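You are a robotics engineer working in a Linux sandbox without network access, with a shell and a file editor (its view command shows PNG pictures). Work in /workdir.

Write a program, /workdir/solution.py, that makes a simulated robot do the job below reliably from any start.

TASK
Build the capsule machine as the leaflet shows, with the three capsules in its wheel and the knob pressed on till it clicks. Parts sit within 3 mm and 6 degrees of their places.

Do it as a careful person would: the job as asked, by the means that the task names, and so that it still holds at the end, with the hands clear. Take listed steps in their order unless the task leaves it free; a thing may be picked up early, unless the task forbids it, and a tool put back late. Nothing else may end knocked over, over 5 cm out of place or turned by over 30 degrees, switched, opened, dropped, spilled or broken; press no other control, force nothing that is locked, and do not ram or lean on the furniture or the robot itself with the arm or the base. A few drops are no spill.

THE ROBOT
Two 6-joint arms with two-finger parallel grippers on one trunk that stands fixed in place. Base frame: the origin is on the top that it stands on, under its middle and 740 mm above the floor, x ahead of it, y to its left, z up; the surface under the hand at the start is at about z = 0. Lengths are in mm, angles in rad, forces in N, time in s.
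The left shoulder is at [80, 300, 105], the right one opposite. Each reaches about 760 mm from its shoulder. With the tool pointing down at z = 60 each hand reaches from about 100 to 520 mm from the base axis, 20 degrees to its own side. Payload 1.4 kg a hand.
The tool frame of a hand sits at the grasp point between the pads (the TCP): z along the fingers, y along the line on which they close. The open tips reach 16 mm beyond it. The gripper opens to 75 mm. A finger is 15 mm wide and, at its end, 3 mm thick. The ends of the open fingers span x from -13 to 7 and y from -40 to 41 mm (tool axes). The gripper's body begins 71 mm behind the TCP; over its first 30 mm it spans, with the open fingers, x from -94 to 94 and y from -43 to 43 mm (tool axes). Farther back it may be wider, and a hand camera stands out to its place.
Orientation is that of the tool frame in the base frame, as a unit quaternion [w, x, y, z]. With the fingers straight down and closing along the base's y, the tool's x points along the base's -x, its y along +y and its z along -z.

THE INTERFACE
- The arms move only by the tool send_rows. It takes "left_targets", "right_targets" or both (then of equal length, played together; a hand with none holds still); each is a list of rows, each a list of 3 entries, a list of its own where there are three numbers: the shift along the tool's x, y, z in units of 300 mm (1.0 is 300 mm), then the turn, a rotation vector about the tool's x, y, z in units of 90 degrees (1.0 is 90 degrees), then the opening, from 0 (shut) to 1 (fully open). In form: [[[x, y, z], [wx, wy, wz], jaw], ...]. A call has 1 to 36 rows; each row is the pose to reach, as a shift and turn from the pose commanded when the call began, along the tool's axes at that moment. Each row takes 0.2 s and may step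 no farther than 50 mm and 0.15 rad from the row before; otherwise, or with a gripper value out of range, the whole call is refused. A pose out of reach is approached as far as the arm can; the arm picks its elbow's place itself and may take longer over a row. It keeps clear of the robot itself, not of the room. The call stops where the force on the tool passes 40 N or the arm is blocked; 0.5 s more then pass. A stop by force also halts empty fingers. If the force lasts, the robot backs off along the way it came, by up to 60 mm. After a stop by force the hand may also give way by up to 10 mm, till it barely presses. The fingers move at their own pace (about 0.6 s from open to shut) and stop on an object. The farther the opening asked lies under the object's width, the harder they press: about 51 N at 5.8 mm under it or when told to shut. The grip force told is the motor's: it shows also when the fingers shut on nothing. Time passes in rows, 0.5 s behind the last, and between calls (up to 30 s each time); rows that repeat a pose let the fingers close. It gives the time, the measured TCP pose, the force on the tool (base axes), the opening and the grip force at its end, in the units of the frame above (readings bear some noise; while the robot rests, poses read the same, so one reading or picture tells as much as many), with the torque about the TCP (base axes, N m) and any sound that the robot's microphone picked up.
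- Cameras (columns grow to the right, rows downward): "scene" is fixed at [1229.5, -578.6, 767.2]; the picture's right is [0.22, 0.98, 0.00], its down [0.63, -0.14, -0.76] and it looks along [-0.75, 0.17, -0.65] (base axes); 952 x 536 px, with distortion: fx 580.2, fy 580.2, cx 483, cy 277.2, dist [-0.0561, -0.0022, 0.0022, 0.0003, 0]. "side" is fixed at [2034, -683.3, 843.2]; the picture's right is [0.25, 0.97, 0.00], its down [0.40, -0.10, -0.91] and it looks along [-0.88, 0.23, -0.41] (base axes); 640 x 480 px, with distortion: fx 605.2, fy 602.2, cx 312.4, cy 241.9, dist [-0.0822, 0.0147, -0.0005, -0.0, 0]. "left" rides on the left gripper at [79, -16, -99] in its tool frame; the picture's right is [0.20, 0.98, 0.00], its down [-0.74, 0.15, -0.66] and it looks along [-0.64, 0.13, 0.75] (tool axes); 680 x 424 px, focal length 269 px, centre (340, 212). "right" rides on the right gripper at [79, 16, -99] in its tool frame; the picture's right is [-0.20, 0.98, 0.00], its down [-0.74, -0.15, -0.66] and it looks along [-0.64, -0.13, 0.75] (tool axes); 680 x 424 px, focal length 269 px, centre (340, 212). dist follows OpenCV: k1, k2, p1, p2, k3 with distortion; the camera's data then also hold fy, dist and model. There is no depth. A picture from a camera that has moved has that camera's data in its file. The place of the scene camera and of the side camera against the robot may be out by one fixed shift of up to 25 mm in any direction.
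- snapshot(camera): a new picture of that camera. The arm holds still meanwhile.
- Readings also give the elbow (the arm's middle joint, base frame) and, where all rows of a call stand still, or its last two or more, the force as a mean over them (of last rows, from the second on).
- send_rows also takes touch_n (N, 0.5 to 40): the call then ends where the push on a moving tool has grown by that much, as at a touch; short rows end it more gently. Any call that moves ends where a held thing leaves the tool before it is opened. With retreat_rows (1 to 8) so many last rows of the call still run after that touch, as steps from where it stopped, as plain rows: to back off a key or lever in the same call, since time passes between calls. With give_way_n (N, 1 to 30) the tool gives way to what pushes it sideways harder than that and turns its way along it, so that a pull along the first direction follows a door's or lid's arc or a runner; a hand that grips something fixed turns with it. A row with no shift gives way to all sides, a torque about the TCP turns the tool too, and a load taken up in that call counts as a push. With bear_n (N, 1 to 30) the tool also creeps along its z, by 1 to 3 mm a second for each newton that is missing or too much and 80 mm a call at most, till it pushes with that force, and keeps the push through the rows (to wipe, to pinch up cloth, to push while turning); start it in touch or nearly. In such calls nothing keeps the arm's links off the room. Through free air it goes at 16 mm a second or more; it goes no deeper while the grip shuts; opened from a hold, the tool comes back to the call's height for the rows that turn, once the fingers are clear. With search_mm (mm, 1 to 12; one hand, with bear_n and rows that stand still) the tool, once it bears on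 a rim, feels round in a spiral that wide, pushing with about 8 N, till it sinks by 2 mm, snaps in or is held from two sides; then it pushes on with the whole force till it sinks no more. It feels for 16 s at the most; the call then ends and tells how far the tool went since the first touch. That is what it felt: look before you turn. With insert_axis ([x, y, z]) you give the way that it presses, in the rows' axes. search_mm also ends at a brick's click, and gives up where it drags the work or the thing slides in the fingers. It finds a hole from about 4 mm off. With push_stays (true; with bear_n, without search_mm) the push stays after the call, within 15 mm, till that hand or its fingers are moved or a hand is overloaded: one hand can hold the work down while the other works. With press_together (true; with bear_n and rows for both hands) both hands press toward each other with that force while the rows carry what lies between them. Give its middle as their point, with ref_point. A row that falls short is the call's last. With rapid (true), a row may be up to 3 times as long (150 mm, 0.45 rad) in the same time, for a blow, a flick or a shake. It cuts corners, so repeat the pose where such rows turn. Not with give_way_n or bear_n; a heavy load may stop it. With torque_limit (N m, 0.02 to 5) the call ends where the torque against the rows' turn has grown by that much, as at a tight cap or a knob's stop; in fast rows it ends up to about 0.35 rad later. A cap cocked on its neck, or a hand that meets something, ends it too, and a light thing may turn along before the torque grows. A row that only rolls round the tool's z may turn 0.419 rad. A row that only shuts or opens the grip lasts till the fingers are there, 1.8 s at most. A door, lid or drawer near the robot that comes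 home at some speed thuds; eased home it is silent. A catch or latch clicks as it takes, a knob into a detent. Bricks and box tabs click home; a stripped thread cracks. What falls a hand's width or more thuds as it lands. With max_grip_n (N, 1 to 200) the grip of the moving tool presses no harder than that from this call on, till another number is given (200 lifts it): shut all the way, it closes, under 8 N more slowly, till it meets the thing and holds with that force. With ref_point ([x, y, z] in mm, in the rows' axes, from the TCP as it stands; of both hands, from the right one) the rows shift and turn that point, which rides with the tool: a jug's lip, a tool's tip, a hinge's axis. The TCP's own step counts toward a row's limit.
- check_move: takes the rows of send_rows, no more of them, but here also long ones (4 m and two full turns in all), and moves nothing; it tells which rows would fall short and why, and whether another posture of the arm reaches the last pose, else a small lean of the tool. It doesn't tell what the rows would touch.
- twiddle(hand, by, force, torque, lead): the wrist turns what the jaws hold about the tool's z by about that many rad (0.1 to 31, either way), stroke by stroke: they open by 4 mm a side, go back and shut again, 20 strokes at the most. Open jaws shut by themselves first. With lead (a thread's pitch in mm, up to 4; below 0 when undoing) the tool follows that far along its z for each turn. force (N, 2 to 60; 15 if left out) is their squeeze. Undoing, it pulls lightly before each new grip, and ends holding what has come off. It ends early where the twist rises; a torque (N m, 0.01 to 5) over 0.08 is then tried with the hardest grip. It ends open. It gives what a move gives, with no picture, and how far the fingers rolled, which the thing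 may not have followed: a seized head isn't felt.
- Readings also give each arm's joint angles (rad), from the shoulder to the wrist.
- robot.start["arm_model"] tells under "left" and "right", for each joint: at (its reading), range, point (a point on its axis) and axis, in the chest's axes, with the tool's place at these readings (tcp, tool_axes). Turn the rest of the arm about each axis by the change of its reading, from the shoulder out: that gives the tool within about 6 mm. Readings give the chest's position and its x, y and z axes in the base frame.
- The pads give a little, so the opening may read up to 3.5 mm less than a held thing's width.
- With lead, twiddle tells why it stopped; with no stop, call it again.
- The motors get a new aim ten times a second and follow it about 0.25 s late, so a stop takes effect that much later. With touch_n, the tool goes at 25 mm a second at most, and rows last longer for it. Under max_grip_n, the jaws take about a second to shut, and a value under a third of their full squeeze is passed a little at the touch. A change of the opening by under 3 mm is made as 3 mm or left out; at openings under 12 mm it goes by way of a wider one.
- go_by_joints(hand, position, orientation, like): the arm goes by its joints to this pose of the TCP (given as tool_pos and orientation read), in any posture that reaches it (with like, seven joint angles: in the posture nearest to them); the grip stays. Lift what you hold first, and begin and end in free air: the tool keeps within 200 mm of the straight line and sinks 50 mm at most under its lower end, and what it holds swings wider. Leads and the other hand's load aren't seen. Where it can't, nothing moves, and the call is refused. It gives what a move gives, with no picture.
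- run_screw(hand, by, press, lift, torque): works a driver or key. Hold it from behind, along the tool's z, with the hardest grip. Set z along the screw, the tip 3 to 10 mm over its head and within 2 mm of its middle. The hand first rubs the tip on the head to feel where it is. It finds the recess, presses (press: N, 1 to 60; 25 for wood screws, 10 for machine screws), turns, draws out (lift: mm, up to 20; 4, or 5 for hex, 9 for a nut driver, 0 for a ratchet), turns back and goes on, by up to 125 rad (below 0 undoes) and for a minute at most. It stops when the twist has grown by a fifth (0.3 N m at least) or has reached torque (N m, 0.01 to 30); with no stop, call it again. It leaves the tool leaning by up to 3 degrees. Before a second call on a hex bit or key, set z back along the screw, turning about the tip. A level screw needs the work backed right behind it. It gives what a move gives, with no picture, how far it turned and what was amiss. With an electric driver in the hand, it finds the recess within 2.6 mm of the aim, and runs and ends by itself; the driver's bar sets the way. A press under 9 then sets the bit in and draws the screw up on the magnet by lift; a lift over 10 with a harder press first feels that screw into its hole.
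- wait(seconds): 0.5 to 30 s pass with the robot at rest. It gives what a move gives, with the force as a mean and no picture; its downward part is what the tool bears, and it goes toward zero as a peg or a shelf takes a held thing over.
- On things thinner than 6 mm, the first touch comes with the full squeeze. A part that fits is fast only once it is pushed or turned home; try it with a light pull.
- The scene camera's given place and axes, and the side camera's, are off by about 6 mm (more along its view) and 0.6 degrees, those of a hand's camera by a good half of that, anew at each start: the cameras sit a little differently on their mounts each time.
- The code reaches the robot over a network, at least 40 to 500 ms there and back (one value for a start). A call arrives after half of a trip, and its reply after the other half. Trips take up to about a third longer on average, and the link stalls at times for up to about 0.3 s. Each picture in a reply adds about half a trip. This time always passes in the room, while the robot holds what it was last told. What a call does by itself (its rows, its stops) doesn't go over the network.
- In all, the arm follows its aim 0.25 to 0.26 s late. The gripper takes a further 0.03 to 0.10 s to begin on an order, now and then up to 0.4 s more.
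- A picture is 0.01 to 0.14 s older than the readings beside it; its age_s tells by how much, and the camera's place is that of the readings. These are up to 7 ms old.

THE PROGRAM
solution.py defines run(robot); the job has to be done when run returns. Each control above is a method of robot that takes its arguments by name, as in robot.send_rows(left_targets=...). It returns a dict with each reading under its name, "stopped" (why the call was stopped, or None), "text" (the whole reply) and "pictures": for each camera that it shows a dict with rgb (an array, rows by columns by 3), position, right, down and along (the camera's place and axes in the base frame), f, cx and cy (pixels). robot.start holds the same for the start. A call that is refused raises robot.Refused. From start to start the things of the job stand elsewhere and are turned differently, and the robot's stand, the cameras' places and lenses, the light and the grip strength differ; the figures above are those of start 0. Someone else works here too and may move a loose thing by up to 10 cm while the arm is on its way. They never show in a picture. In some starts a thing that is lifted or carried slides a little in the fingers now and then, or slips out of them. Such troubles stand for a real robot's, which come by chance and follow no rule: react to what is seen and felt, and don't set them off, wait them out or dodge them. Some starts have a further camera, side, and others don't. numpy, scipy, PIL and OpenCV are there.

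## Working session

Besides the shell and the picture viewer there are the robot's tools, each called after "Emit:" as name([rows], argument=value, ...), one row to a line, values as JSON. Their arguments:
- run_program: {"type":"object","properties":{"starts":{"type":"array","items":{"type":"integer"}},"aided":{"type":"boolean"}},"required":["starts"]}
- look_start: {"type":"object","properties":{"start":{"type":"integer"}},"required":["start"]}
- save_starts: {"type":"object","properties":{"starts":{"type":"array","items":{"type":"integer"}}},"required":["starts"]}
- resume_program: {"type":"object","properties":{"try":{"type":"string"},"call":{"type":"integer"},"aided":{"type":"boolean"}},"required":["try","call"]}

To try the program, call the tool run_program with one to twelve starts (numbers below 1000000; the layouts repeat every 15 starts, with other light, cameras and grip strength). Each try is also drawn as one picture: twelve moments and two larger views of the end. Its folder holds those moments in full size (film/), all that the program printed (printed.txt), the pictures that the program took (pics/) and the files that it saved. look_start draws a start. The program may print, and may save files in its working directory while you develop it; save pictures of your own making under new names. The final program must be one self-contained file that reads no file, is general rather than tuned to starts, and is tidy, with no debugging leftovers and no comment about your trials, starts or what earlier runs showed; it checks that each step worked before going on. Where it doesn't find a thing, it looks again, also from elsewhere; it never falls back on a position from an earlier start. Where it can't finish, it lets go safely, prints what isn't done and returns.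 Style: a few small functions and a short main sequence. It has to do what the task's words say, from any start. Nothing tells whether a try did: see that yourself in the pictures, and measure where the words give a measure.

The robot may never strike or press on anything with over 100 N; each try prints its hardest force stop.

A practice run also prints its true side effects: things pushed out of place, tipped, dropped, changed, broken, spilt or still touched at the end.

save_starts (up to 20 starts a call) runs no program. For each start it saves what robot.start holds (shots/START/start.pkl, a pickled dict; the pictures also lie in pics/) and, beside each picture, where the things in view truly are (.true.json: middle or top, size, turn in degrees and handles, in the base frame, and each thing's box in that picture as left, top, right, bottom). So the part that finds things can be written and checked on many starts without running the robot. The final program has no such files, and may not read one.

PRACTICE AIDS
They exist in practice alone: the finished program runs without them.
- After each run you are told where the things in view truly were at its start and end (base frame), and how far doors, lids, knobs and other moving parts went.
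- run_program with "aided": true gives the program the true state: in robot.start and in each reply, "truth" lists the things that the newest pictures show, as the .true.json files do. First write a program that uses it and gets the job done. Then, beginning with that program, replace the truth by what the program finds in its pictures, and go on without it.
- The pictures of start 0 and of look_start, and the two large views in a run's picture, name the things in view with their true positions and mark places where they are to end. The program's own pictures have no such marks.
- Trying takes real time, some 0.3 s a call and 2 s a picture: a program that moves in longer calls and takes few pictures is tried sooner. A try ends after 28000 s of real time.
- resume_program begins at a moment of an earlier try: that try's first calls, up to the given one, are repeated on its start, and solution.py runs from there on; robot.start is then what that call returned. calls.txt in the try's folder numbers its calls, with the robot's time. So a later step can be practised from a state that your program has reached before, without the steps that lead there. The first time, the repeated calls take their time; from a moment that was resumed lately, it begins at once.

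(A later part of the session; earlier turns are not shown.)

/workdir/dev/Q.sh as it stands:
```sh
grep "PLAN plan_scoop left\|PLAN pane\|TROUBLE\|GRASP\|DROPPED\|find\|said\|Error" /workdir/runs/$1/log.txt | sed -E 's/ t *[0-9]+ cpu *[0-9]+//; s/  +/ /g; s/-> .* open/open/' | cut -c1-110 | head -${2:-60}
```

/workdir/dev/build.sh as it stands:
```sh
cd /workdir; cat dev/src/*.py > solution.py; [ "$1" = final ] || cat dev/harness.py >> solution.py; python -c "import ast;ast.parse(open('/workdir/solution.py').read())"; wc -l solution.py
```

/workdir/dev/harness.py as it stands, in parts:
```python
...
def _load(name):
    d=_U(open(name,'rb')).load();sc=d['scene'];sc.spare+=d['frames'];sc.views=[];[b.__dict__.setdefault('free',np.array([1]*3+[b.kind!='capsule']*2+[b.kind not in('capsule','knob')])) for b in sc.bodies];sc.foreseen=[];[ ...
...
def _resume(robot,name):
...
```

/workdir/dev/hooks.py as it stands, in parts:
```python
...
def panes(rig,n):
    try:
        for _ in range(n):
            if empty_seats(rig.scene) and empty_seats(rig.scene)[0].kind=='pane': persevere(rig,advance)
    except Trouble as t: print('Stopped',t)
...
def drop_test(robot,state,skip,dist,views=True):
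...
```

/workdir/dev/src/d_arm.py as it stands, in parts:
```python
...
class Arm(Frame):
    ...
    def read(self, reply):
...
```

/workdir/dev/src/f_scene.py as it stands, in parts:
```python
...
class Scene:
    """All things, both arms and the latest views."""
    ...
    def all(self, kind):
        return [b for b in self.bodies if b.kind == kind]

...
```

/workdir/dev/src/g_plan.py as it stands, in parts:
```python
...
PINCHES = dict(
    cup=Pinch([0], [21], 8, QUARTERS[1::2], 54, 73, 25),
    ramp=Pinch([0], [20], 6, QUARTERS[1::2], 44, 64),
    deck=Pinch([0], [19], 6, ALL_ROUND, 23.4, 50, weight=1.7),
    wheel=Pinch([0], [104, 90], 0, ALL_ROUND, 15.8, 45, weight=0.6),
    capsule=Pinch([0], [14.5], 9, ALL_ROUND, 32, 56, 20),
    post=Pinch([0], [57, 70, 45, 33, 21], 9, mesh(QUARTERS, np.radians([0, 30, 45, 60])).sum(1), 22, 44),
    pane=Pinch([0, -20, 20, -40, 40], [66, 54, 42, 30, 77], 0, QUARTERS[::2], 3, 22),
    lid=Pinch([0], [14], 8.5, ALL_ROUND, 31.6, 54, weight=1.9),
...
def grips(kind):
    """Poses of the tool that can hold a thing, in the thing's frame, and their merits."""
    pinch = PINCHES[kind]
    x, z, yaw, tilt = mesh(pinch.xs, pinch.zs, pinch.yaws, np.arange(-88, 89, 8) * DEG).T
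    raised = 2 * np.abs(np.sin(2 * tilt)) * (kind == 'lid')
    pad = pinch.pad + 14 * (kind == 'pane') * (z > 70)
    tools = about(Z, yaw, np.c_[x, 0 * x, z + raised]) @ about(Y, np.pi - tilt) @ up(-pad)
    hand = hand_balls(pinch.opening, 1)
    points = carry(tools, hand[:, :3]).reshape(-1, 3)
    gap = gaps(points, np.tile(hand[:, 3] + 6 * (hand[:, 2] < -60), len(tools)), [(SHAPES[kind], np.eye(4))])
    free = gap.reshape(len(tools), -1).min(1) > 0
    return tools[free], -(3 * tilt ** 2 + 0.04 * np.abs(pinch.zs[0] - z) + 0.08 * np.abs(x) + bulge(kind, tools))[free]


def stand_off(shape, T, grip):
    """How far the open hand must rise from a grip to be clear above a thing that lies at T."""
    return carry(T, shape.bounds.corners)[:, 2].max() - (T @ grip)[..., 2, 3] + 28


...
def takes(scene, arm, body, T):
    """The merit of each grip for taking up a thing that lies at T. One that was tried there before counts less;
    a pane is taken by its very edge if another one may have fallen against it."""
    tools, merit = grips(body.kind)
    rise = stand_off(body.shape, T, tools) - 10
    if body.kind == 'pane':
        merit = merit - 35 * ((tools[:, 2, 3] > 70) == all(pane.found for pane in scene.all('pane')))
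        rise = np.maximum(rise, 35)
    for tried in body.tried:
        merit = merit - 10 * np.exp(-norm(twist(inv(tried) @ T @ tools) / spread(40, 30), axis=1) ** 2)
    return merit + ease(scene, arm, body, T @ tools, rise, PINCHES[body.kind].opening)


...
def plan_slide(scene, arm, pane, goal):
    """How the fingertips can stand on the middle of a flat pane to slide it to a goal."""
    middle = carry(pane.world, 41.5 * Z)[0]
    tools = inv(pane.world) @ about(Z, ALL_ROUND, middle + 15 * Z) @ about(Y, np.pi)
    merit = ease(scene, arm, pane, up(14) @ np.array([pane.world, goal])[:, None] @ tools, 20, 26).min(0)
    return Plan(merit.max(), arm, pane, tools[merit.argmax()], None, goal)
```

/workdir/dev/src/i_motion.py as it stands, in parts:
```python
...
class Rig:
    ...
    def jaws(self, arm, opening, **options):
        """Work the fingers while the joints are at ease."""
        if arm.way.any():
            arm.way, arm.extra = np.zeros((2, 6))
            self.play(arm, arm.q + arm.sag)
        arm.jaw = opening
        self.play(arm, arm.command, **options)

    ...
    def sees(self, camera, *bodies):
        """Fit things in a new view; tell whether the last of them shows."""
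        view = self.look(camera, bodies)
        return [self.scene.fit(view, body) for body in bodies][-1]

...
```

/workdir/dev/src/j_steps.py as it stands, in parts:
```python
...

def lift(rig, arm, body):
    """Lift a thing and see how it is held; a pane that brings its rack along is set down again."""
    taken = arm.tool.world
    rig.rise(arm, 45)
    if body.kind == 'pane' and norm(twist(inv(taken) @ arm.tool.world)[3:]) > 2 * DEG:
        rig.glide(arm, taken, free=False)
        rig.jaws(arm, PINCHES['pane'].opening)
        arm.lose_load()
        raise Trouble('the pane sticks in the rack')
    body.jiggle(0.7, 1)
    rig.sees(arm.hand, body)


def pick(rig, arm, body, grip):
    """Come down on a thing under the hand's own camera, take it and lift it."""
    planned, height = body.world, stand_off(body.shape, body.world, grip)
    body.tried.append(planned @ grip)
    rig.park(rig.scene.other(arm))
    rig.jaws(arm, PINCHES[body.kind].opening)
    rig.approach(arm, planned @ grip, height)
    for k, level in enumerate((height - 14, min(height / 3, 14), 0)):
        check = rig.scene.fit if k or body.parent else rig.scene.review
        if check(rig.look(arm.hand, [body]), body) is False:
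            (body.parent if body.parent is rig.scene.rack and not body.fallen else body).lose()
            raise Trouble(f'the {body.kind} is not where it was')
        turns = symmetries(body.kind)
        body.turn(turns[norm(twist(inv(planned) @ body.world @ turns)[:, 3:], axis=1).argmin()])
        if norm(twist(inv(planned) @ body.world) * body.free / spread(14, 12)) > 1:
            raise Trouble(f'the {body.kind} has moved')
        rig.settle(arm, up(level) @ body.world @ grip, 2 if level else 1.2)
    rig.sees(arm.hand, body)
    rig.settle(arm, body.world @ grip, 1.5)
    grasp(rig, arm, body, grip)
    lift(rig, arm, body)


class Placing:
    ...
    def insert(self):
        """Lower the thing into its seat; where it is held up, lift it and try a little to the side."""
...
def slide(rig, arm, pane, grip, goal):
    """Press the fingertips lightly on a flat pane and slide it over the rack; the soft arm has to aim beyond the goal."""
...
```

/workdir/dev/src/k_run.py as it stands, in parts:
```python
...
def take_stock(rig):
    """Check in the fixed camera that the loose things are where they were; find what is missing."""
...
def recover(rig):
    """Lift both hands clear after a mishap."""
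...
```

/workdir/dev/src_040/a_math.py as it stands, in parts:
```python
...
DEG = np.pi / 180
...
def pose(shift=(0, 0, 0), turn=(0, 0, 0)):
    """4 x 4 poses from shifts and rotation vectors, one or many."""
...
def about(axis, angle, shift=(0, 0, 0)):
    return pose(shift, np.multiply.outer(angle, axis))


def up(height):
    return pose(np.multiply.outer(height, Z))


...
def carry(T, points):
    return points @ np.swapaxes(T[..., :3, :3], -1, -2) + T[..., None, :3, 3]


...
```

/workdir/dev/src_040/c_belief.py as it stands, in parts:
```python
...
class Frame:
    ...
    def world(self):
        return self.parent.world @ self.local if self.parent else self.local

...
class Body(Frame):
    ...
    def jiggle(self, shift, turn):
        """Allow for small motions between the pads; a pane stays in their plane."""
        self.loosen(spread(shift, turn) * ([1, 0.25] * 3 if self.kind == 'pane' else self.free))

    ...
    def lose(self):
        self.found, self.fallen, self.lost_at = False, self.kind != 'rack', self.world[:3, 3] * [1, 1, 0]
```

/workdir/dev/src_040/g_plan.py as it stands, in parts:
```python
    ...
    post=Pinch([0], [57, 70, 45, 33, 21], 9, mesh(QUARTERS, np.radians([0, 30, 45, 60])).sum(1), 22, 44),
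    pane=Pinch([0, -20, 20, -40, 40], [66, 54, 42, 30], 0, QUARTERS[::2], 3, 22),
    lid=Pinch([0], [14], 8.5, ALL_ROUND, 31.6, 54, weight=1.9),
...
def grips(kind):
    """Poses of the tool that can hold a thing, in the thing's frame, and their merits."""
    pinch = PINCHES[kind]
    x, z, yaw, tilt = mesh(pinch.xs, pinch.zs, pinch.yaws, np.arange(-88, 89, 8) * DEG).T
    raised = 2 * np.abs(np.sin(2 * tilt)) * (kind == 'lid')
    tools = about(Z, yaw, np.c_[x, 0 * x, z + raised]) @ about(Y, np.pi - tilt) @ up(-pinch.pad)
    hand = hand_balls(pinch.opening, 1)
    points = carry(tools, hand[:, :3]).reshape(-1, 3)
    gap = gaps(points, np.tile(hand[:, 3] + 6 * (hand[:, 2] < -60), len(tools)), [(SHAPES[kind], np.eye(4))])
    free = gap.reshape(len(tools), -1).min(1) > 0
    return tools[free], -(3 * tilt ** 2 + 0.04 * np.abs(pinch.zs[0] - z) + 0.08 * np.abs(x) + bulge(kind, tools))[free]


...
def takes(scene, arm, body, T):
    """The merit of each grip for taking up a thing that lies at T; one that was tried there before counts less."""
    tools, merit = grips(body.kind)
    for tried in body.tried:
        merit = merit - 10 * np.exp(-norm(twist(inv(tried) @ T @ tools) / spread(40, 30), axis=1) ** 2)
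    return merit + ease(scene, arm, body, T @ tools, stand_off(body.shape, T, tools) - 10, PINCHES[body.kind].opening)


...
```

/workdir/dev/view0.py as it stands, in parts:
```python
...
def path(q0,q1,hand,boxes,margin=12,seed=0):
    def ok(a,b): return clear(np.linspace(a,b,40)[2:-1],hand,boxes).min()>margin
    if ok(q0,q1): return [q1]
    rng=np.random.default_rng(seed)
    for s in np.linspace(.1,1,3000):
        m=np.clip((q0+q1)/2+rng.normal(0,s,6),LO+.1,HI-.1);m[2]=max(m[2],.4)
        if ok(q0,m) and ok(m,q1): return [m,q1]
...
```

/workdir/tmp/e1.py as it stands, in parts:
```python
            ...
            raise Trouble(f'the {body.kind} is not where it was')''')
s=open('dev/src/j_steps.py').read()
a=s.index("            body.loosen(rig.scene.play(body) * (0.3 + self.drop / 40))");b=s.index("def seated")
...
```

View /workdir/tmp/b.png

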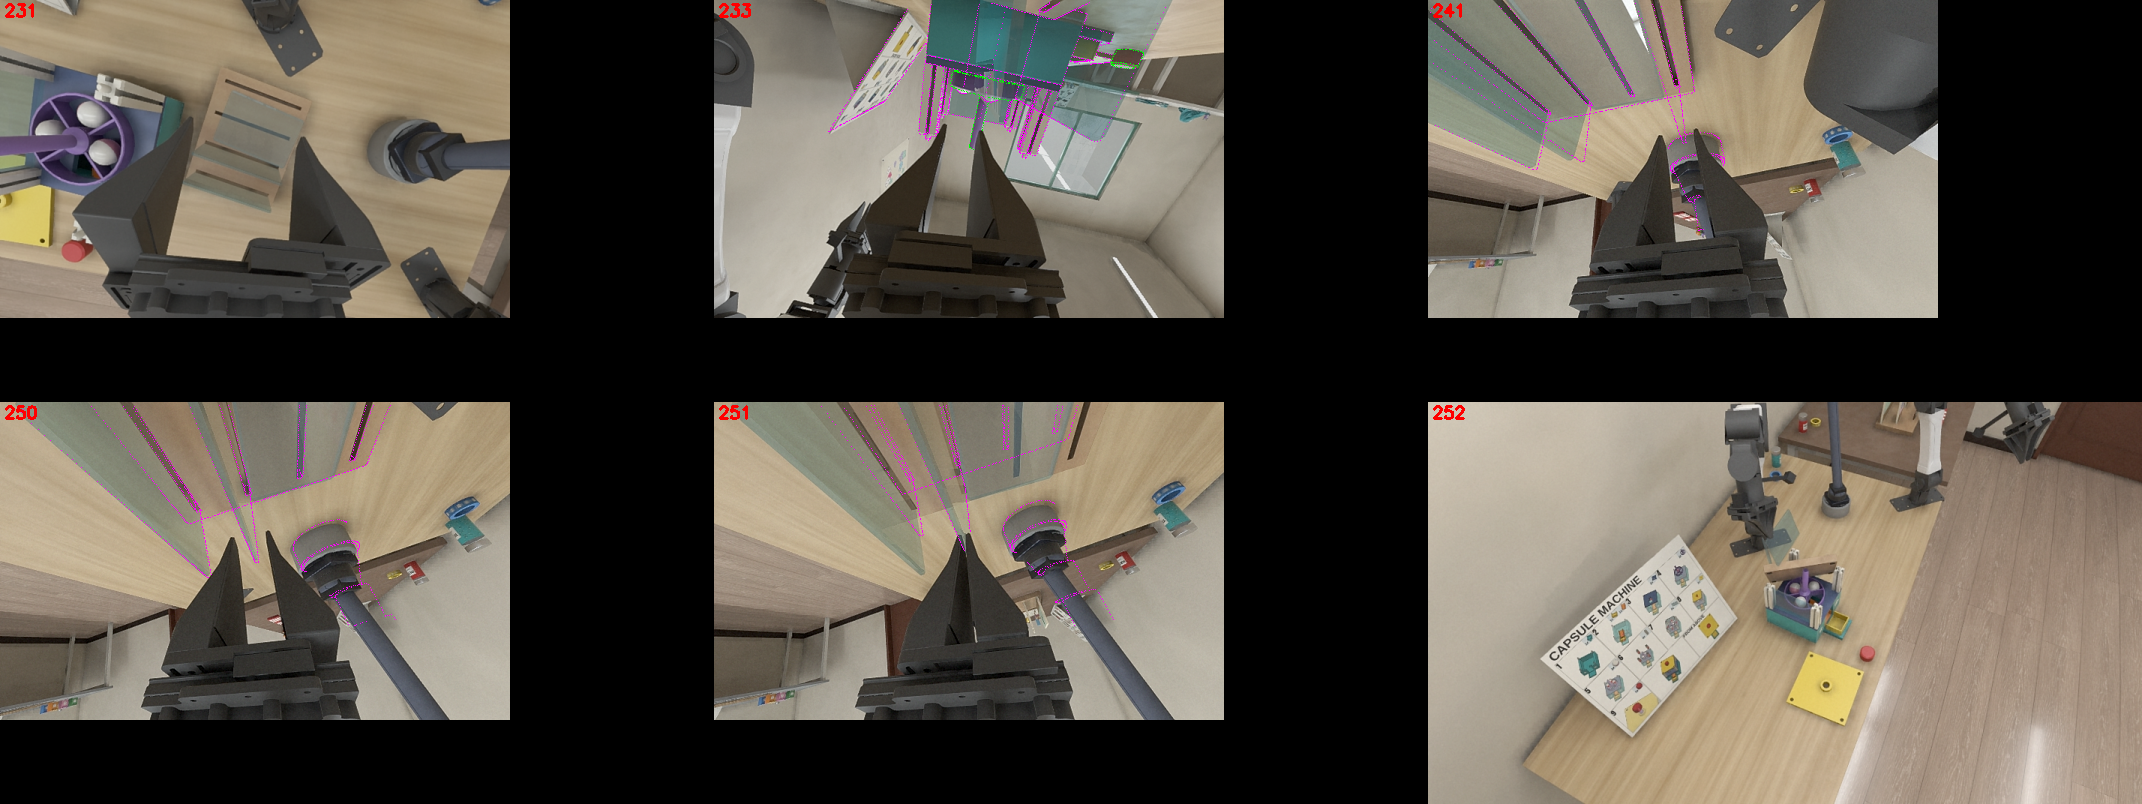

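View /workdir/tmp/a.png

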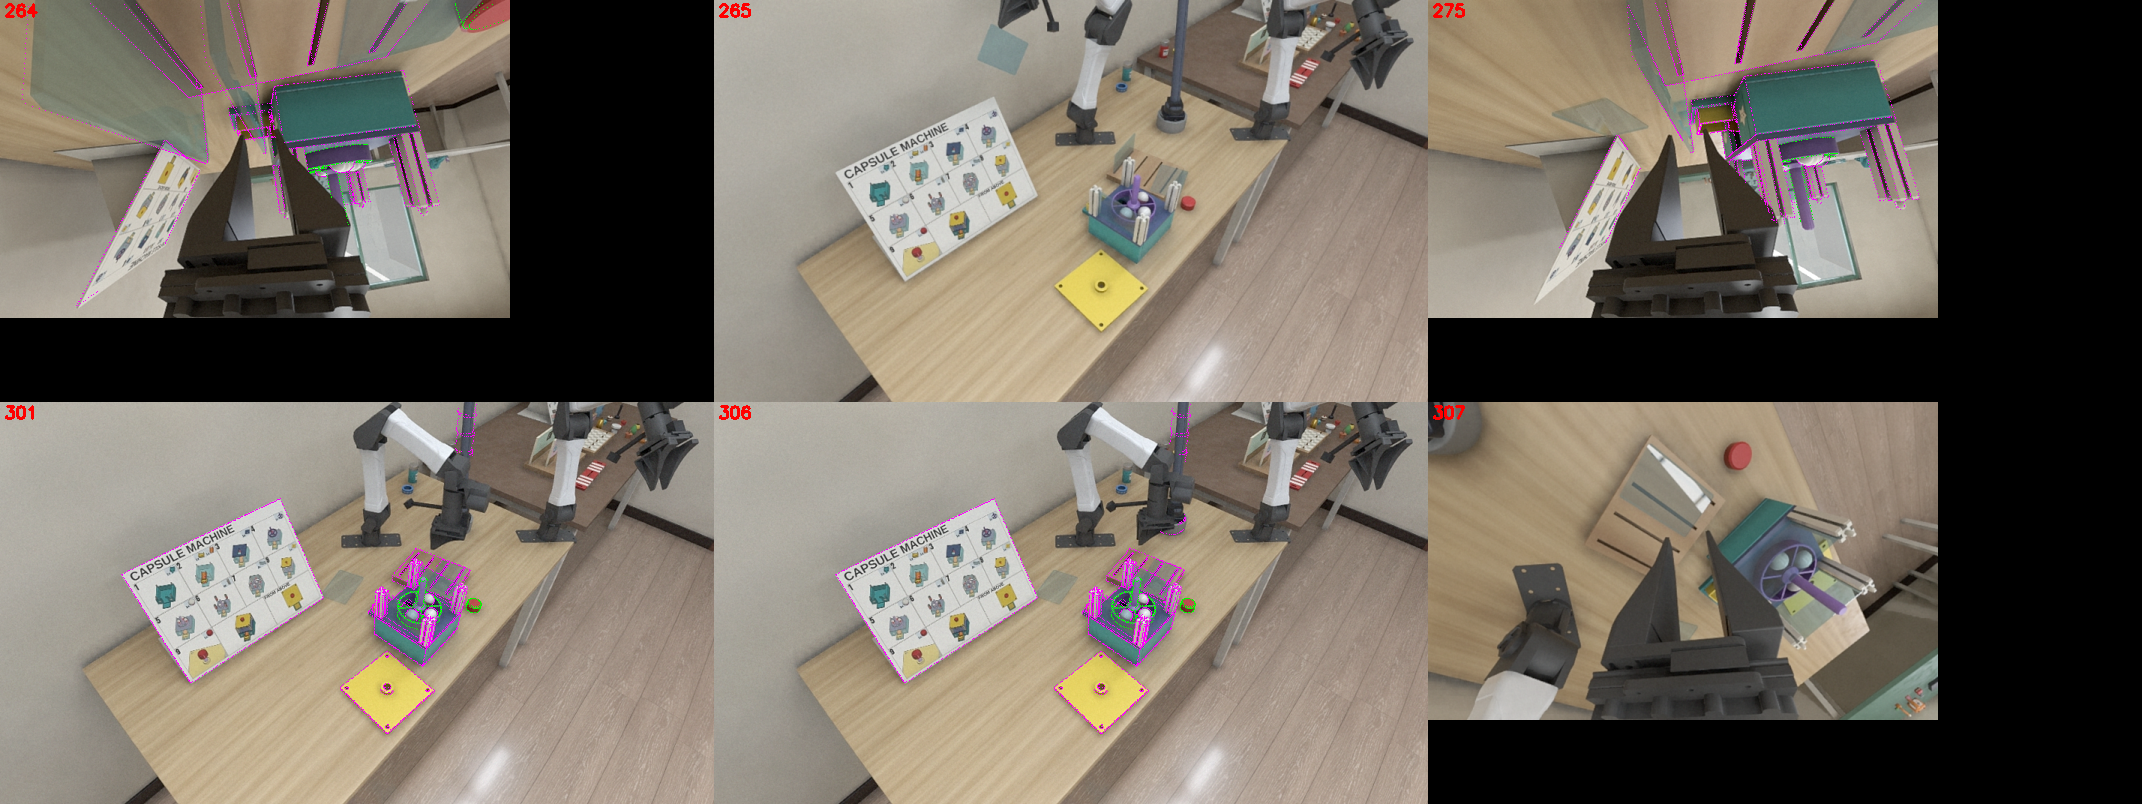

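```bash
cd /workdir && awk '{v=substr($0,2,3)+0} v>=297 && v<=313' runs/055_start221/log.txt | grep "rack\|move r.* 3[6-9]\.\]\|move r.* 4[012]\.\]\|plan_slide right" | sed -E 's/ t *[0-9]+ cpu *[0-9]+//; s/  +/ /g' | cut -c1-140 | head -50;  python dev/show.py 055_start221 3 0.75 297o 299o 302o 304o 307o 312o
```

```text
[297 c1048] PLAN plan_slide right merit 24 tilt 89 from [ -5. -80. 22.] to [57. 25. 24.]
[298 c1053] fit v298 rack True q0.69 n395 s4.1 | -0.3 -0.7 -1.2 -0.1 0.1 0.1
[299 c1055] fit v299 rack True q0.75 n379 s4.9 | -0.1 1.4 -1.0 0.2 0.0 0.1
[299 c1057] move r 7 to [310. -64. 39.] miss [0.1 2.2 1.6] [ 0.2 0. -0.5 0.2 -0.1 -0. ] F [1. 2. 9.] open 25.9
[299 c1059] move r 153 to [ 172. -126. 39.] miss [15.3 13.8 -1.4] [-0.2 0.2 -0.4 -4.2 1.3 -0.9] F [4. 2. 3.] open 26.1
[302 c1065] PLAN plan_slide right merit 6 tilt 89 from [ 7. -48. 25.] to [57. 49. 24.]
[303 c1070] fit v303 rack True q0.65 n352 s4.0 | -0.4 -1.0 -1.4 -0.1 0.1 0.1
[304 c1073] fit v304 rack True q0.72 n315 s4.5 | 0.6 -0.6 -1.0 -0.1 -0.0 -0.0
[304 c1075] move r 6 to [282. -83. 40.] miss [-0.4 0.4 1.1] [ 0.1 0.1 -0.4 0.5 0.1 0.2] F [0. 1. 8.] open 25.9
[304 c1077] move r 139 to [ 158. -148. 39.] miss [ 6.9 12.9 -0.9] [ 0.1 -0.1 -0.2 -3.2 0. -0.5] F [3. 3. 2.] open 26.2
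[307 c1083] PLAN plan_slide right merit 27 tilt 90 from [ 10. -42. 24.] to [-57. 25. 24.]
[308 c1088] fit v308 rack True q0.69 n306 s4.2 | -0.4 -0.8 -1.3 -0.1 0.1 0.1
[309 c1091] fit v309 rack True q0.76 n300 s3.7 | 1.1 -0.4 -1.1 -0.1 -0.0 0.4
[309 c1095] move r 6 to [276. -86. 40.] miss [-0.1 -0.2 1.6] [-0.1 0.4 -0.8 1. -0.1 0.1] F [0. 2. 8.] open 25.9
[309 c1097] move r 125 to [ 297. -209. 39.] miss [ 3.7 12.4 -1. ] [ 1. -0.1 -0.1 -2. -1.5 0.4] F [2. 4. 4.] open 26.0
[312 c1104] PLAN plan_slide right merit 27 tilt 90 from [ 5. -38. 26.] to [57. 49. 24.]
[313 c1109] fit v313 rack True q0.78 n341 s3.0 | 0.8 -0.6 -0.9 -0.1 0.1 -0.3
```

View /workdir/tmp/a.png

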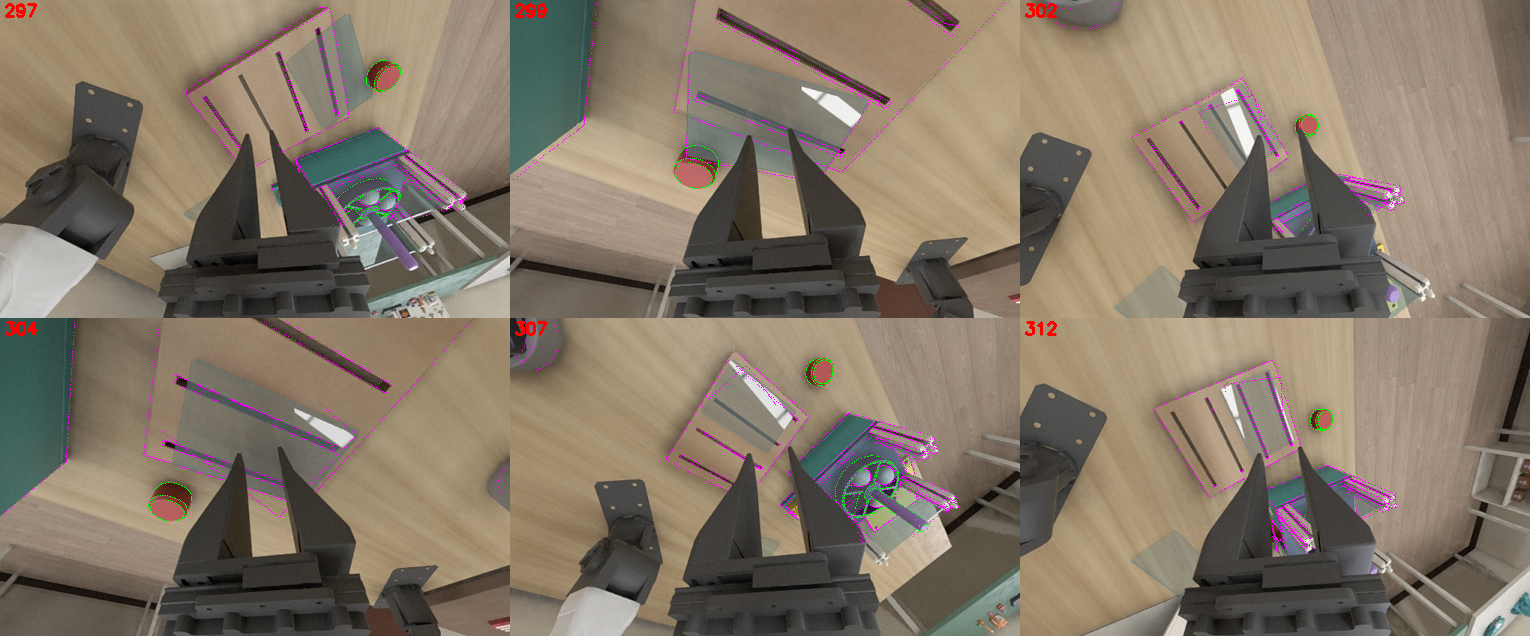

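```bash
cd /workdir && python - <<'E'
import sys;sys.path.insert(0,'dev');from ed import sub
sub('g',"[66, 54, 42, 30, 77]","[66, 54, 42, 30]")
sub('g',"""    pad = pinch.pad + 14 * (kind == 'pane') * (z > 70)
""","")
sub('g',"@ up(-pad)","@ up(-pinch.pad)")
sub('g',''' lies at T. One that was tried there before counts less;
    a pane is taken by its very edge if another one may have fallen against it."""''',''' lies at T; one that was tried there before counts less."""''')
sub('g',"""    rise = stand_off(body.shape, T, tools) - 10
    if body.kind == 'pane':
        merit = merit - 35 * ((tools[:, 2, 3] > 70) == all(pane.found for pane in scene.all('pane')))
        rise = np.maximum(rise, 35)
""","")
sub('g',"T @ tools, rise, PINCHES","T @ tools, stand_off(body.shape, T, tools) - 10, PINCHES")
s=open('dev/src/j_steps.py').read()
a=s.index('def lift(');b=s.index('def pick(')
s=s[:a]+s[b:]
s=s.replace("    lift(rig, arm, body)\n","    rig.rise(arm, 45)\n    body.jiggle(0.7, 1)\n    rig.sees(arm.hand, body)\n")
open('dev/src/j_steps.py','w').write(s)
E
cp dev/src_040/d_arm.py dev/src_040/i_motion.py dev/src/; ls runs/055_start221/c10*.pkl; rm -rf runs/05[456]*/pics runs/05[456]*/v*.pkl
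cp dev/hooks_all.py dev/hooks.py; cat >> dev/hooks.py <<'P'
def dev_run(robot):
    import glob
    rig=_resume(robot,'055_start221/c1060');sc=rig.scene;arm=sc.arms['right']
    lost=[p for p in sc.all('pane') if not p.seat];sc.bodies.remove(lost[1]);pane=lost[0];pane.lose()
    take_stock(rig)
    for tilt,op in ((15,26),(-15,26),(0,26),(0,0),(30,26),(-30,26)):
        for sign in (1,-1):
            try:
                rig.jaws(arm,op);m=carry(pane.world,41.5*Z)[0];loc=carry(inv(sc.rack.world),m)[0]
                d=sign*30*sc.rack.world[:3,1];goal=pose(d)@pane.world
                if abs(loc[1]+sign*30)>75: continue
                p=plan_slide(sc,arm,pane,goal);g=p.grip@up(16)@about(Y,tilt*DEG)@up(-16)
                dt=(pane.world@g)[:3,:3].T@d
                pane.lose();slide(rig,arm,pane,g,goal);take_stock(rig)
                print(tilt,op,sign,'in tool',dt.round(),'moved',(carry(inv(sc.rack.world)@pane.world,41.5*Z)[0]-loc).round())
            except Trouble as t: print(tilt,op,sign,t);recover(rig);take_stock(rig)
P
bash dev/build.sh
```

```text
runs/055_start221/c1040.pkl
runs/055_start221/c1060.pkl
runs/055_start221/c1078.pkl
runs/055_start221/c1098.pkl
2323 solution.py
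```

Emit:
resume_program(try="055_start221", call=1060)

```text
start 221: the program ran to its end; ended at 1763 s after 127 calls; force stops 0; side effects: caps knob on the floor; picture: runs/057_start221/film.png
truly, at the start (base frame, mm): machine housing middle [439.0, -226.0, 54.0], turned -44.0 degrees; capsule ramp middle [279.0, -384.0, 20.0], turned 3.0 degrees; catch cup middle [265.0, 90.0, 14.0], turned -14.0 degrees; deck plate middle [506.0, -433.0, 14.0], turned 141.0 degrees; dosing wheel middle [729.0, -448.0, 59.0], turned 39.0 degrees; prize capsule middle [816.0, -386.0, 15.0], turned 8.0 degrees; prize capsule middle [617.0, -561.0, 15.0], turned 172.0 degrees; prize capsule middle [529.0, -591.0, 15.0], turned -89.0 degrees; grooved post middle [147.0, -46.0, 47.0], turned 125.0 degrees; window pane middle [294.0, -70.0, 52.0], turned 144.0 degrees; grooved post middle [194.0, 109.0, 47.0], turned 140.0 degrees; window pane middle [265.0, -111.0, 52.0], turned 144.0 degrees; grooved post middle [33.0, -183.0, 47.0], turned 120.0 degrees; window pane middle [235.0, -151.0, 52.0], turned 144.0 degrees; grooved post middle [137.0, 13.0, 47.0], turned 172.0 degrees; window pane middle [206.0, -192.0, 52.0], turned 144.0 degrees
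truly, at the end (base frame, mm): machine housing middle [439.0, -226.0, 54.0], turned -44.0 degrees; catch cup middle [385.0, -281.0, 20.0], turned -44.0 degrees; deck plate middle [460.0, -205.0, 86.0], turned -44.0 degrees; dosing wheel middle [461.0, -205.0, 139.0], turned 47.0 degrees; prize capsule middle [484.0, -226.0, 96.0], turned 19.0 degrees; prize capsule middle [483.0, -180.0, 95.0], turned -122.0 degrees; prize capsule middle [433.0, -178.0, 97.0], turned -91.0 degrees; grooved post middle [556.0, -202.0, 127.0], turned 46.0 degrees; window pane middle [291.0, -82.0, 24.0], turned 129.0 degrees; grooved post middle [462.0, -301.0, 127.0], turned 50.0 degrees; window pane middle [509.0, -251.0, 122.0], turned -134.0 degrees; grooved post middle [457.0, -109.0, 127.0], turned -135.0 degrees; window pane middle [297.0, 49.0, 2.0], turned 149.0 degrees; grooved post middle [363.0, -207.0, 127.0], turned 136.0 degrees; window pane middle [147.0, -41.0, 2.0], turned 147.0 degrees; machine roof middle [635.0, -297.0, 9.0], turned 130.0 degrees
15 26 1 in tool [19. 23.  5.] moved [ 0. 37. -1.]
15 26 -1 in tool [-22.  19.  -6.] moved [-138. -110.   20.]
-15 26 1 in tool [ 22. -19.  -6.] moved [-0.  4.  0.]
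0 26 1 in tool [ 27. -13.  -0.] moved [-0.  3.  1.]
0 0 1 in tool [ 27. -13.  -0.] moved [ 0.  4. -0.]
30 26 1 out of reach for the right arm
-30 26 1 in tool [ 26.  -5. -15.] moved [ 0.  5. -0.]
```

```bash
cd /workdir && grep "find\|said\|TROUBLE\|move r.* 3[4-9]\.\]\|move r.* 4[012]\.\]" runs/057_start221/log.txt | sed -E 's/ t *[0-9]+ cpu *[0-9]+//; s/  +/ /g' | cut -c1-130 | head -40;  python dev/show.py 057_start221 3 0.6 300 302 304 307 309 312
```

```text
[300 c1061] find knob False 
[302 c1065] find pane2 True 177.7 -9.4 5.0 87.6 -28.7 -27.7
[305 c1077] find knob False 
[307 c1082] find pane2 True 152.9 -38.1 3.9 87.8 -24.2 -24.4
[310 c1094] find knob False 
[312 c1097] find pane2 True 276.3 -90.9 24.1 45.2 98.3 98.4
[314 c1109] move r 6 to [303. -64. 39.] miss [0.1 0.5 3.1] [ 0.1 0.1 -0.9 1. 0.1 -0.1] F [-0. 1. 8.] open 26.0
[314 c1110] move r 61 to [ 270. -115. 37.] miss [12. 13.5 4.6] [ 0.4 -0. -0.7 -3.3 -0.1 0.5] F [3. 3. 3.] open 26.1
[315 c1112] find knob False 
[317 c1115] find pane2 True 274.1 -94.3 24.2 45.1 97.8 98.4
[319 c1129] move r 7 to [305. -66. 40.] miss [1.5 1.6 1. ] [ 0. 0.1 -0.5 0. 0. -0. ] F [0. 2. 7.] open 26.0
[319 c1130] move r 63 to [ 272. -117. 39.] miss [16.2 18.6 4. ] [ 0.3 -0.4 -1.1 -4.2 -0.9 0.2] F [3. 4. 4.] open 25.9
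[320 c1132] find knob False 
[322 c1135] find pane2 True 335.9 -43.4 24.9 83.9 -38.6 -39.6
[324 c1145] move r 6 to [303. -69. 40.] miss [1. 0.7 1.4] [-0. -0.2 -0.1 -0.1 0. 0. ] F [1. 2. 7.] open 0.0
[324 c1146] move r 61 to [ 270. -120. 39.] miss [13.9 19.2 3.1] [ 0.5 -0.6 -0.7 -4.4 -1.2 0.5] F [3. 4. 4.] open 0.0
[325 c1148] find knob False 
[327 c1152] find pane2 True 269.9 -100.4 24.5 45.4 97.0 98.4
[327 c1155] TROUBLE out of reach for the right arm
[328 c1161] find knob False 
[330 c1166] find pane2 True 269.9 -100.5 24.8 45.6 97.8 97.6
[332 c1178] move r 6 to [295. -79. 38.] miss [0.8 0.2 4.6] [-0.1 -0.3 -0.8 1. 0.1 0.1] F [-2. 0. 9.] open 26.0
[332 c1179] move r 61 to [ 262. -129. 37.] miss [4.1 7.3 2.4] [ 0.3 0.4 -0.2 -1.8 -0.7 -0.1] F [2. 4. 2.] open 26.0
[333 c1181] find knob False 
[335 c1185] find pane2 True 266.1 -104.2 24.5 46.2 96.6 97.2
```

View /workdir/tmp/a.png

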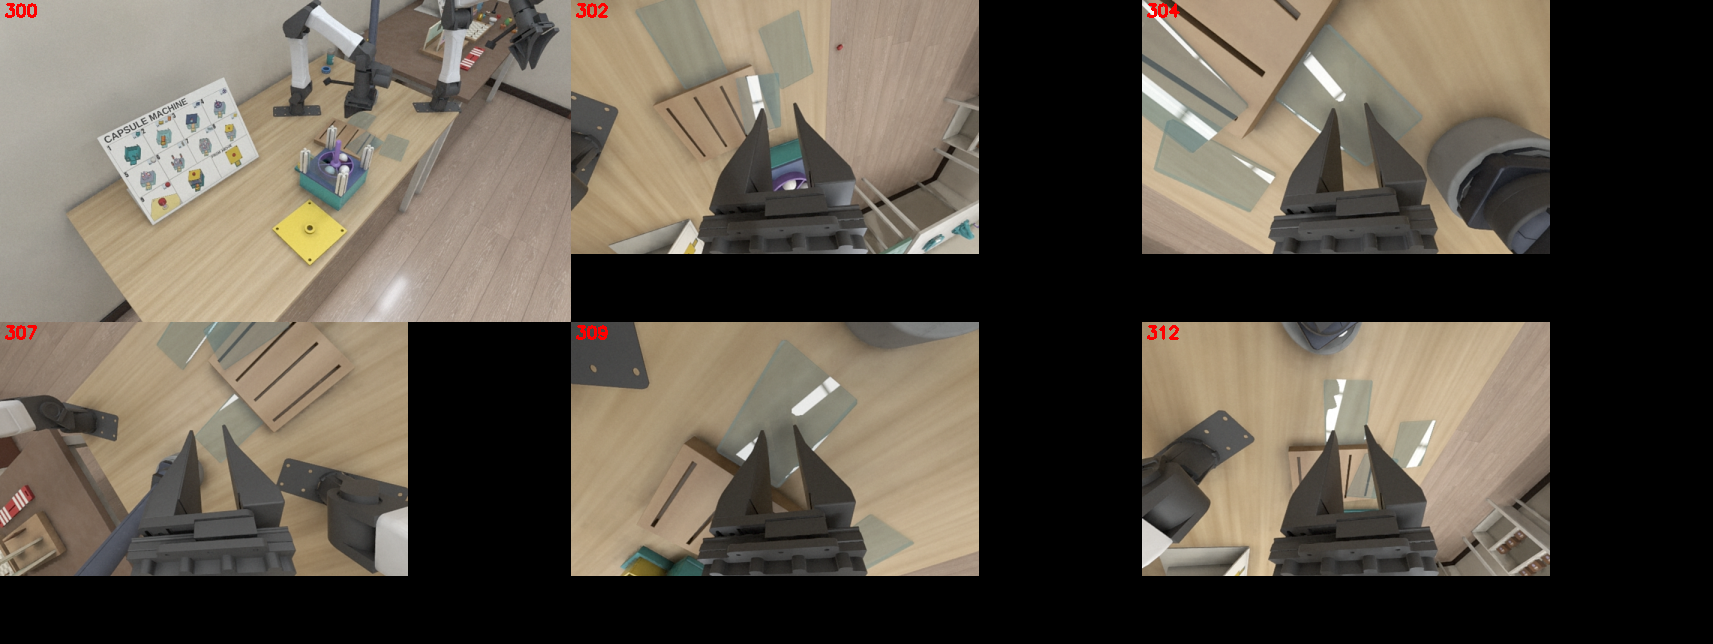

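```bash
cd /workdir && rm -rf runs/057*/pics runs/057*/v*.pkl; python - <<'E'
import sys;sys.path.insert(0,'dev');from ed import sub
sub('f',"axis=1) < 160]","axis=1) < 130]")
E
cp dev/hooks_all.py dev/hooks.py; cat >> dev/hooks.py <<'P'
def dev_run(robot):
    rig=_resume(robot,'055_start221/c1060');sc=rig.scene;arm=sc.arms['right']
    lost=[p for p in sc.all('pane') if not p.seat];sc.bodies.remove(lost[1]);sc.bodies.remove(sc.all('knob')[0]);pane=lost[0];pane.lose()
    oc=Scene.candidates
    Scene.candidates=lambda s,b,v,st:(T for T in oc(s,b,v,st) if b.kind!='pane' or (abs(carry(inv(s.rack.world)@T,41.5*Z)[0,:2])<[80,100]).all())
    take_stock(rig);of=rig.follow
    for push in (7,11,15,7,11):
        try:
            rig.follow=lambda *a,**k: of(*a,**{**k,**({'push':push} if 'push' in k else {})})
            rig.jaws(arm,26);m=carry(pane.world,41.5*Z)[0];loc=carry(inv(sc.rack.world),m)[0]
            if loc[1]>45: break
            d=30*sc.rack.world[:3,1];goal=pose(d)@pane.world
            g=plan_slide(sc,arm,pane,goal).grip;dt=(pane.world@g)[:3,:3].T@d
            pane.lose();slide(rig,arm,pane,g,goal);take_stock(rig)
            print(push,'in tool',dt.round(),loc.round(),'moved',(carry(inv(sc.rack.world)@pane.world,41.5*Z)[0]-loc).round())
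        except Trouble as t: print(push,t);recover(rig);take_stock(rig)
P
bash dev/build.sh
```

```text
2323 solution.py
```

Emit:
resume_program(try="055_start221", call=1060)

```text
start 221: the program ran to its end; ended at 1707 s after 89 calls; force stops 0; side effects: caps knob on the floor; picture: runs/058_start221/film.png
truly, at the start (base frame, mm): machine housing middle [439.0, -226.0, 54.0], turned -44.0 degrees; capsule ramp middle [279.0, -384.0, 20.0], turned 3.0 degrees; catch cup middle [265.0, 90.0, 14.0], turned -14.0 degrees; deck plate middle [506.0, -433.0, 14.0], turned 141.0 degrees; dosing wheel middle [729.0, -448.0, 59.0], turned 39.0 degrees; prize capsule middle [816.0, -386.0, 15.0], turned 8.0 degrees; prize capsule middle [617.0, -561.0, 15.0], turned 172.0 degrees; prize capsule middle [529.0, -591.0, 15.0], turned -89.0 degrees; grooved post middle [147.0, -46.0, 47.0], turned 125.0 degrees; window pane middle [294.0, -70.0, 52.0], turned 144.0 degrees; grooved post middle [194.0, 109.0, 47.0], turned 140.0 degrees; window pane middle [265.0, -111.0, 52.0], turned 144.0 degrees; grooved post middle [33.0, -183.0, 47.0], turned 120.0 degrees; window pane middle [235.0, -151.0, 52.0], turned 144.0 degrees; grooved post middle [137.0, 13.0, 47.0], turned 172.0 degrees; window pane middle [206.0, -192.0, 52.0], turned 144.0 degrees
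truly, at the end (base frame, mm): machine housing middle [439.0, -226.0, 54.0], turned -44.0 degrees; catch cup middle [385.0, -281.0, 20.0], turned -44.0 degrees; deck plate middle [460.0, -205.0, 86.0], turned -44.0 degrees; dosing wheel middle [461.0, -205.0, 139.0], turned 47.0 degrees; prize capsule middle [484.0, -226.0, 96.0], turned 19.0 degrees; prize capsule middle [483.0, -180.0, 95.0], turned -122.0 degrees; prize capsule middle [433.0, -178.0, 97.0], turned -91.0 degrees; grooved post middle [556.0, -202.0, 127.0], turned 46.0 degrees; window pane middle [299.0, -69.0, 24.0], turned 130.0 degrees; grooved post middle [462.0, -301.0, 127.0], turned 50.0 degrees; window pane middle [509.0, -251.0, 122.0], turned -134.0 degrees; grooved post middle [457.0, -109.0, 127.0], turned -135.0 degrees; window pane middle [297.0, 49.0, 2.0], turned 149.0 degrees; grooved post middle [363.0, -207.0, 127.0], turned 136.0 degrees; window pane middle [143.0, -47.0, 2.0], turned 144.0 degrees; machine roof middle [635.0, -297.0, 9.0], turned 130.0 degrees
7 in tool [ 23. -19.  -0.] [ -4. -80.  25.] moved [ 0.  1. -0.]
11 in tool [ 27. -12.  -0.] [ -4. -79.  25.] moved [-0. -0.  1.]
15 in tool [ 23. -19.  -0.] [ -4. -79.  25.] moved [ 1.  1. -1.]
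7 in tool [ 27. -12.  -0.] [ -3. -79.  24.] moved [-1.  1.  1.]
11 in tool [ 27. -12.  -0.] [ -4. -78.  25.] moved [-0. -0.  1.]
```

```bash
cd /workdir && grep "said\|TROUBLE\|move r.* 3[4-9]\.\]\|move r.* 4[012]\.\]" runs/058_start221/log.txt | sed -E 's/ t *[0-9]+ cpu *[0-9]+//; s/  +/ /g' | cut -c1-130 | head -20
```

```text
[304 c1079] move r 6 to [308. -62. 40.] miss [ 0.8 -0.7 1.4] [ 0. -0. -0.3 0.4 0.4 0.1] F [ 0. -0. 8.] open 25.9
[304 c1080] move r 60 to [ 275. -113. 40.] miss [22.8 25.9 3.2] [ 0.6 -0.1 -1.3 -6.4 -1.1 0.9] F [4. 5. 6.] open 25.7
[309 c1095] move r 6 to [307. -64. 40.] miss [2.9 1.2 1.2] [-0.1 0.4 -0.9 0.4 0.2 -0. ] F [ 1. 1. 18.] open 25.9
[309 c1096] move r 63 to [ 274. -114. 39.] miss [32.8 43.4 4.5] [ 0.8 -0.6 -1. -11.1 -2.7 1. ] F [ 3. 7. 10.] open 25.6
[314 c1110] move r 5 to [307. -63. 40.] miss [1.3 1.8 0.8] [ 0.2 0.1 -0.4 -0.1 0.1 -0.2] F [ 1. 0. 18.] open 26.0
[314 c1111] move r 62 to [ 274. -113. 40.] miss [32.4 43.4 2.8] [ 0.9 -0.2 -0.8 -11.4 -3.1 1.5] F [ 2. 8. 11.] open 25.4
[319 c1127] move r 5 to [307. -64. 40.] miss [1.1 0.4 1.1] [-0. 0.1 -0.5 0.3 0.2 0.3] F [-1. 1. 10.] open 26.0
[319 c1128] move r 61 to [ 273. -114. 38.] miss [24.6 28.9 5.3] [ 0.5 -0.7 -1.3 -7.1 -1.5 0.2] F [3. 5. 6.] open 25.9
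[324 c1143] move r 6 to [306. -65. 40.] miss [1.8 1.5 0.7] [ 0.1 0.3 -0.6 0.2 0.1 -0. ] F [ 1. 0. 16.] open 26.0
[324 c1144] move r 63 to [ 273. -115. 39.] miss [32.3 40.9 3.9] [ 0.7 -0.6 -0.9 -10.8 -2.6 0.4] F [2. 8. 9.] open 25.6
```

```bash
cd /workdir && rm -rf runs/058*/pics runs/058*/v*.pkl; cp dev/hooks_all.py dev/hooks.py; cat >> dev/hooks.py <<'P'
CASES={'040_start213/c674':(1,50),'040_start222/c717':(2,0),'040_start224/c725':(1,0),'040_start226/c820':(2,20)}
def dev_run(robot):
    def off(k):
        sc=_load('/workdir/runs/%s.pkl'%k)['scene'];e=0
        for a in sc.arms.values(): q=a.q;a.read(robot.start);e+=norm(a.q-q)
        return e
    k=min(CASES,key=off);print(k,CASES[k]);panes(drop_test(robot,k,*CASES[k],False),12)
P
bash dev/build.sh
```

```text
2323 solution.py
```

Emit:
resume_program(try="040_start224", call=725)

```text
start 224: the program ran to its end; ended at 1640 s after 254 calls; force stops 0; side effects: none; picture: runs/059_start224/film.png
truly, at the start (base frame, mm): machine housing middle [375.0, -269.0, 54.0], turned 146.0 degrees; capsule ramp middle [446.0, -74.0, 20.0], turned 106.0 degrees; catch cup middle [317.0, 84.0, 14.0], turned 144.0 degrees; deck plate middle [489.0, -456.0, 14.0], turned 136.0 degrees; dosing wheel middle [644.0, -656.0, 59.0], turned 168.0 degrees; prize capsule middle [522.0, -604.0, 15.0], turned 159.0 degrees; prize capsule middle [594.0, -536.0, 15.0], turned -166.0 degrees; prize capsule middle [729.0, -578.0, 15.0], turned -93.0 degrees; grooved post middle [203.0, 12.0, 47.0], turned 140.0 degrees; window pane middle [290.0, -81.0, 52.0], turned 127.0 degrees; grooved post middle [162.0, -7.0, 47.0], turned 142.0 degrees; window pane middle [250.0, -111.0, 52.0], turned 127.0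 degrees; grooved post middle [60.0, -170.0, 47.0], turned 130.0 degrees; window pane middle [210.0, -141.0, 52.0], turned 127.0 degrees; grooved post middle [65.0, -103.0, 47.0], turned 157.0 degrees; window pane middle [170.0, -171.0, 52.0], turned 127.0 degrees
truly, at the end (base frame, mm): machine housing middle [375.0, -269.0, 54.0], turned 146.0 degrees; capsule ramp middle [383.0, -257.0, 30.0], turned 146.0 degrees; catch cup middle [418.0, -205.0, 20.0], turned 147.0 degrees; deck plate middle [358.0, -293.0, 86.0], turned 146.0 degrees; dosing wheel middle [359.0, -293.0, 139.0], turned -124.0 degrees; prize capsule middle [340.0, -322.0, 95.0], turned -122.0 degrees; prize capsule middle [329.0, -275.0, 95.0], turned -147.0 degrees; prize capsule middle [387.0, -312.0, 95.0], turned -101.0 degrees; grooved post middle [453.0, -275.0, 127.0], turned 56.0 degrees; window pane middle [321.0, -351.0, 122.0], turned 146.0 degrees; grooved post middle [265.0, -312.0, 127.0], turned 56.0 degrees; window pane middle [397.0, -238.0, 122.0], turned 146.0 degrees; grooved post middle [378.0, -388.0, 127.0], turned 57.0 degrees; window pane middle [303.0, -255.0, 122.0], turned 56.0 degrees; grooved post middle [340.0, -199.0, 127.0], turned 146.0 degrees; window pane middle [415.0, -332.0, 122.0], turned 56.0 degrees
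040_start224/c725 (1, 0)
```

Emit:
resume_program(try="040_start226", call=820)

```text
start 226: the program ran to its end; ended at 2149 s after 576 calls; force stops 0; side effects: none; picture: runs/060_start226/film.png
truly, at the start (base frame, mm): machine housing middle [354.0, -309.0, 54.0], turned -48.0 degrees; capsule ramp middle [519.0, -171.0, 20.0], turned 91.0 degrees; catch cup middle [354.0, -2.0, 14.0], turned -57.0 degrees; deck plate middle [491.0, -435.0, 14.0], turned 137.0 degrees; dosing wheel middle [617.0, -591.0, 59.0], turned 167.0 degrees; prize capsule middle [705.0, -500.0, 15.0], turned -63.0 degrees; prize capsule middle [775.0, -555.0, 15.0], turned -97.0 degrees; prize capsule middle [759.0, -465.0, 15.0], turned 114.0 degrees; grooved post middle [239.0, 66.0, 47.0], turned 145.0 degrees; window pane middle [259.0, -117.0, 52.0], turned 144.0 degrees; grooved post middle [134.0, 56.0, 47.0], turned 135.0 degrees; window pane middle [229.0, -157.0, 52.0], turned 144.0 degrees; grooved post middle [66.0, -135.0, 47.0], turned 117.0 degrees; window pane middle [199.0, -197.0, 52.0], turned 144.0 degrees; grooved post middle [-7.0, -126.0, 47.0], turned 132.0 degrees; window pane middle [169.0, -238.0, 52.0], turned 144.0 degrees
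truly, at the end (base frame, mm): machine housing middle [354.0, -309.0, 54.0], turned -48.0 degrees; capsule ramp middle [344.0, -319.0, 30.0], turned -49.0 degrees; catch cup middle [296.0, -361.0, 20.0], turned -48.0 degrees; deck plate middle [377.0, -290.0, 86.0], turned -48.0 degrees; dosing wheel middle [377.0, -290.0, 139.0], turned -139.0 degrees; prize capsule middle [352.0, -265.0, 95.0], turned -100.0 degrees; prize capsule middle [401.0, -317.0, 95.0], turned -128.0 degrees; prize capsule middle [402.0, -267.0, 95.0], turned -178.0 degrees; grooved post middle [280.0, -284.0, 127.0], turned 132.0 degrees; window pane middle [256.0, -88.0, 2.0], turned 146.0 degrees; grooved post middle [382.0, -193.0, 127.0], turned 44.0 degrees; window pane middle [428.0, -245.0, 122.0], turned 131.0 degrees; grooved post middle [371.0, -385.0, 127.0], turned 45.0 degrees; window pane middle [331.0, -239.0, 122.0], turned -139.0 degrees; grooved post middle [473.0, -295.0, 127.0], turned 132.0 degrees; window pane middle [325.0, -334.0, 122.0], turned 132.0 degrees
040_start226/c820 (2, 20)
Trying again: the left hand has lost its load
```

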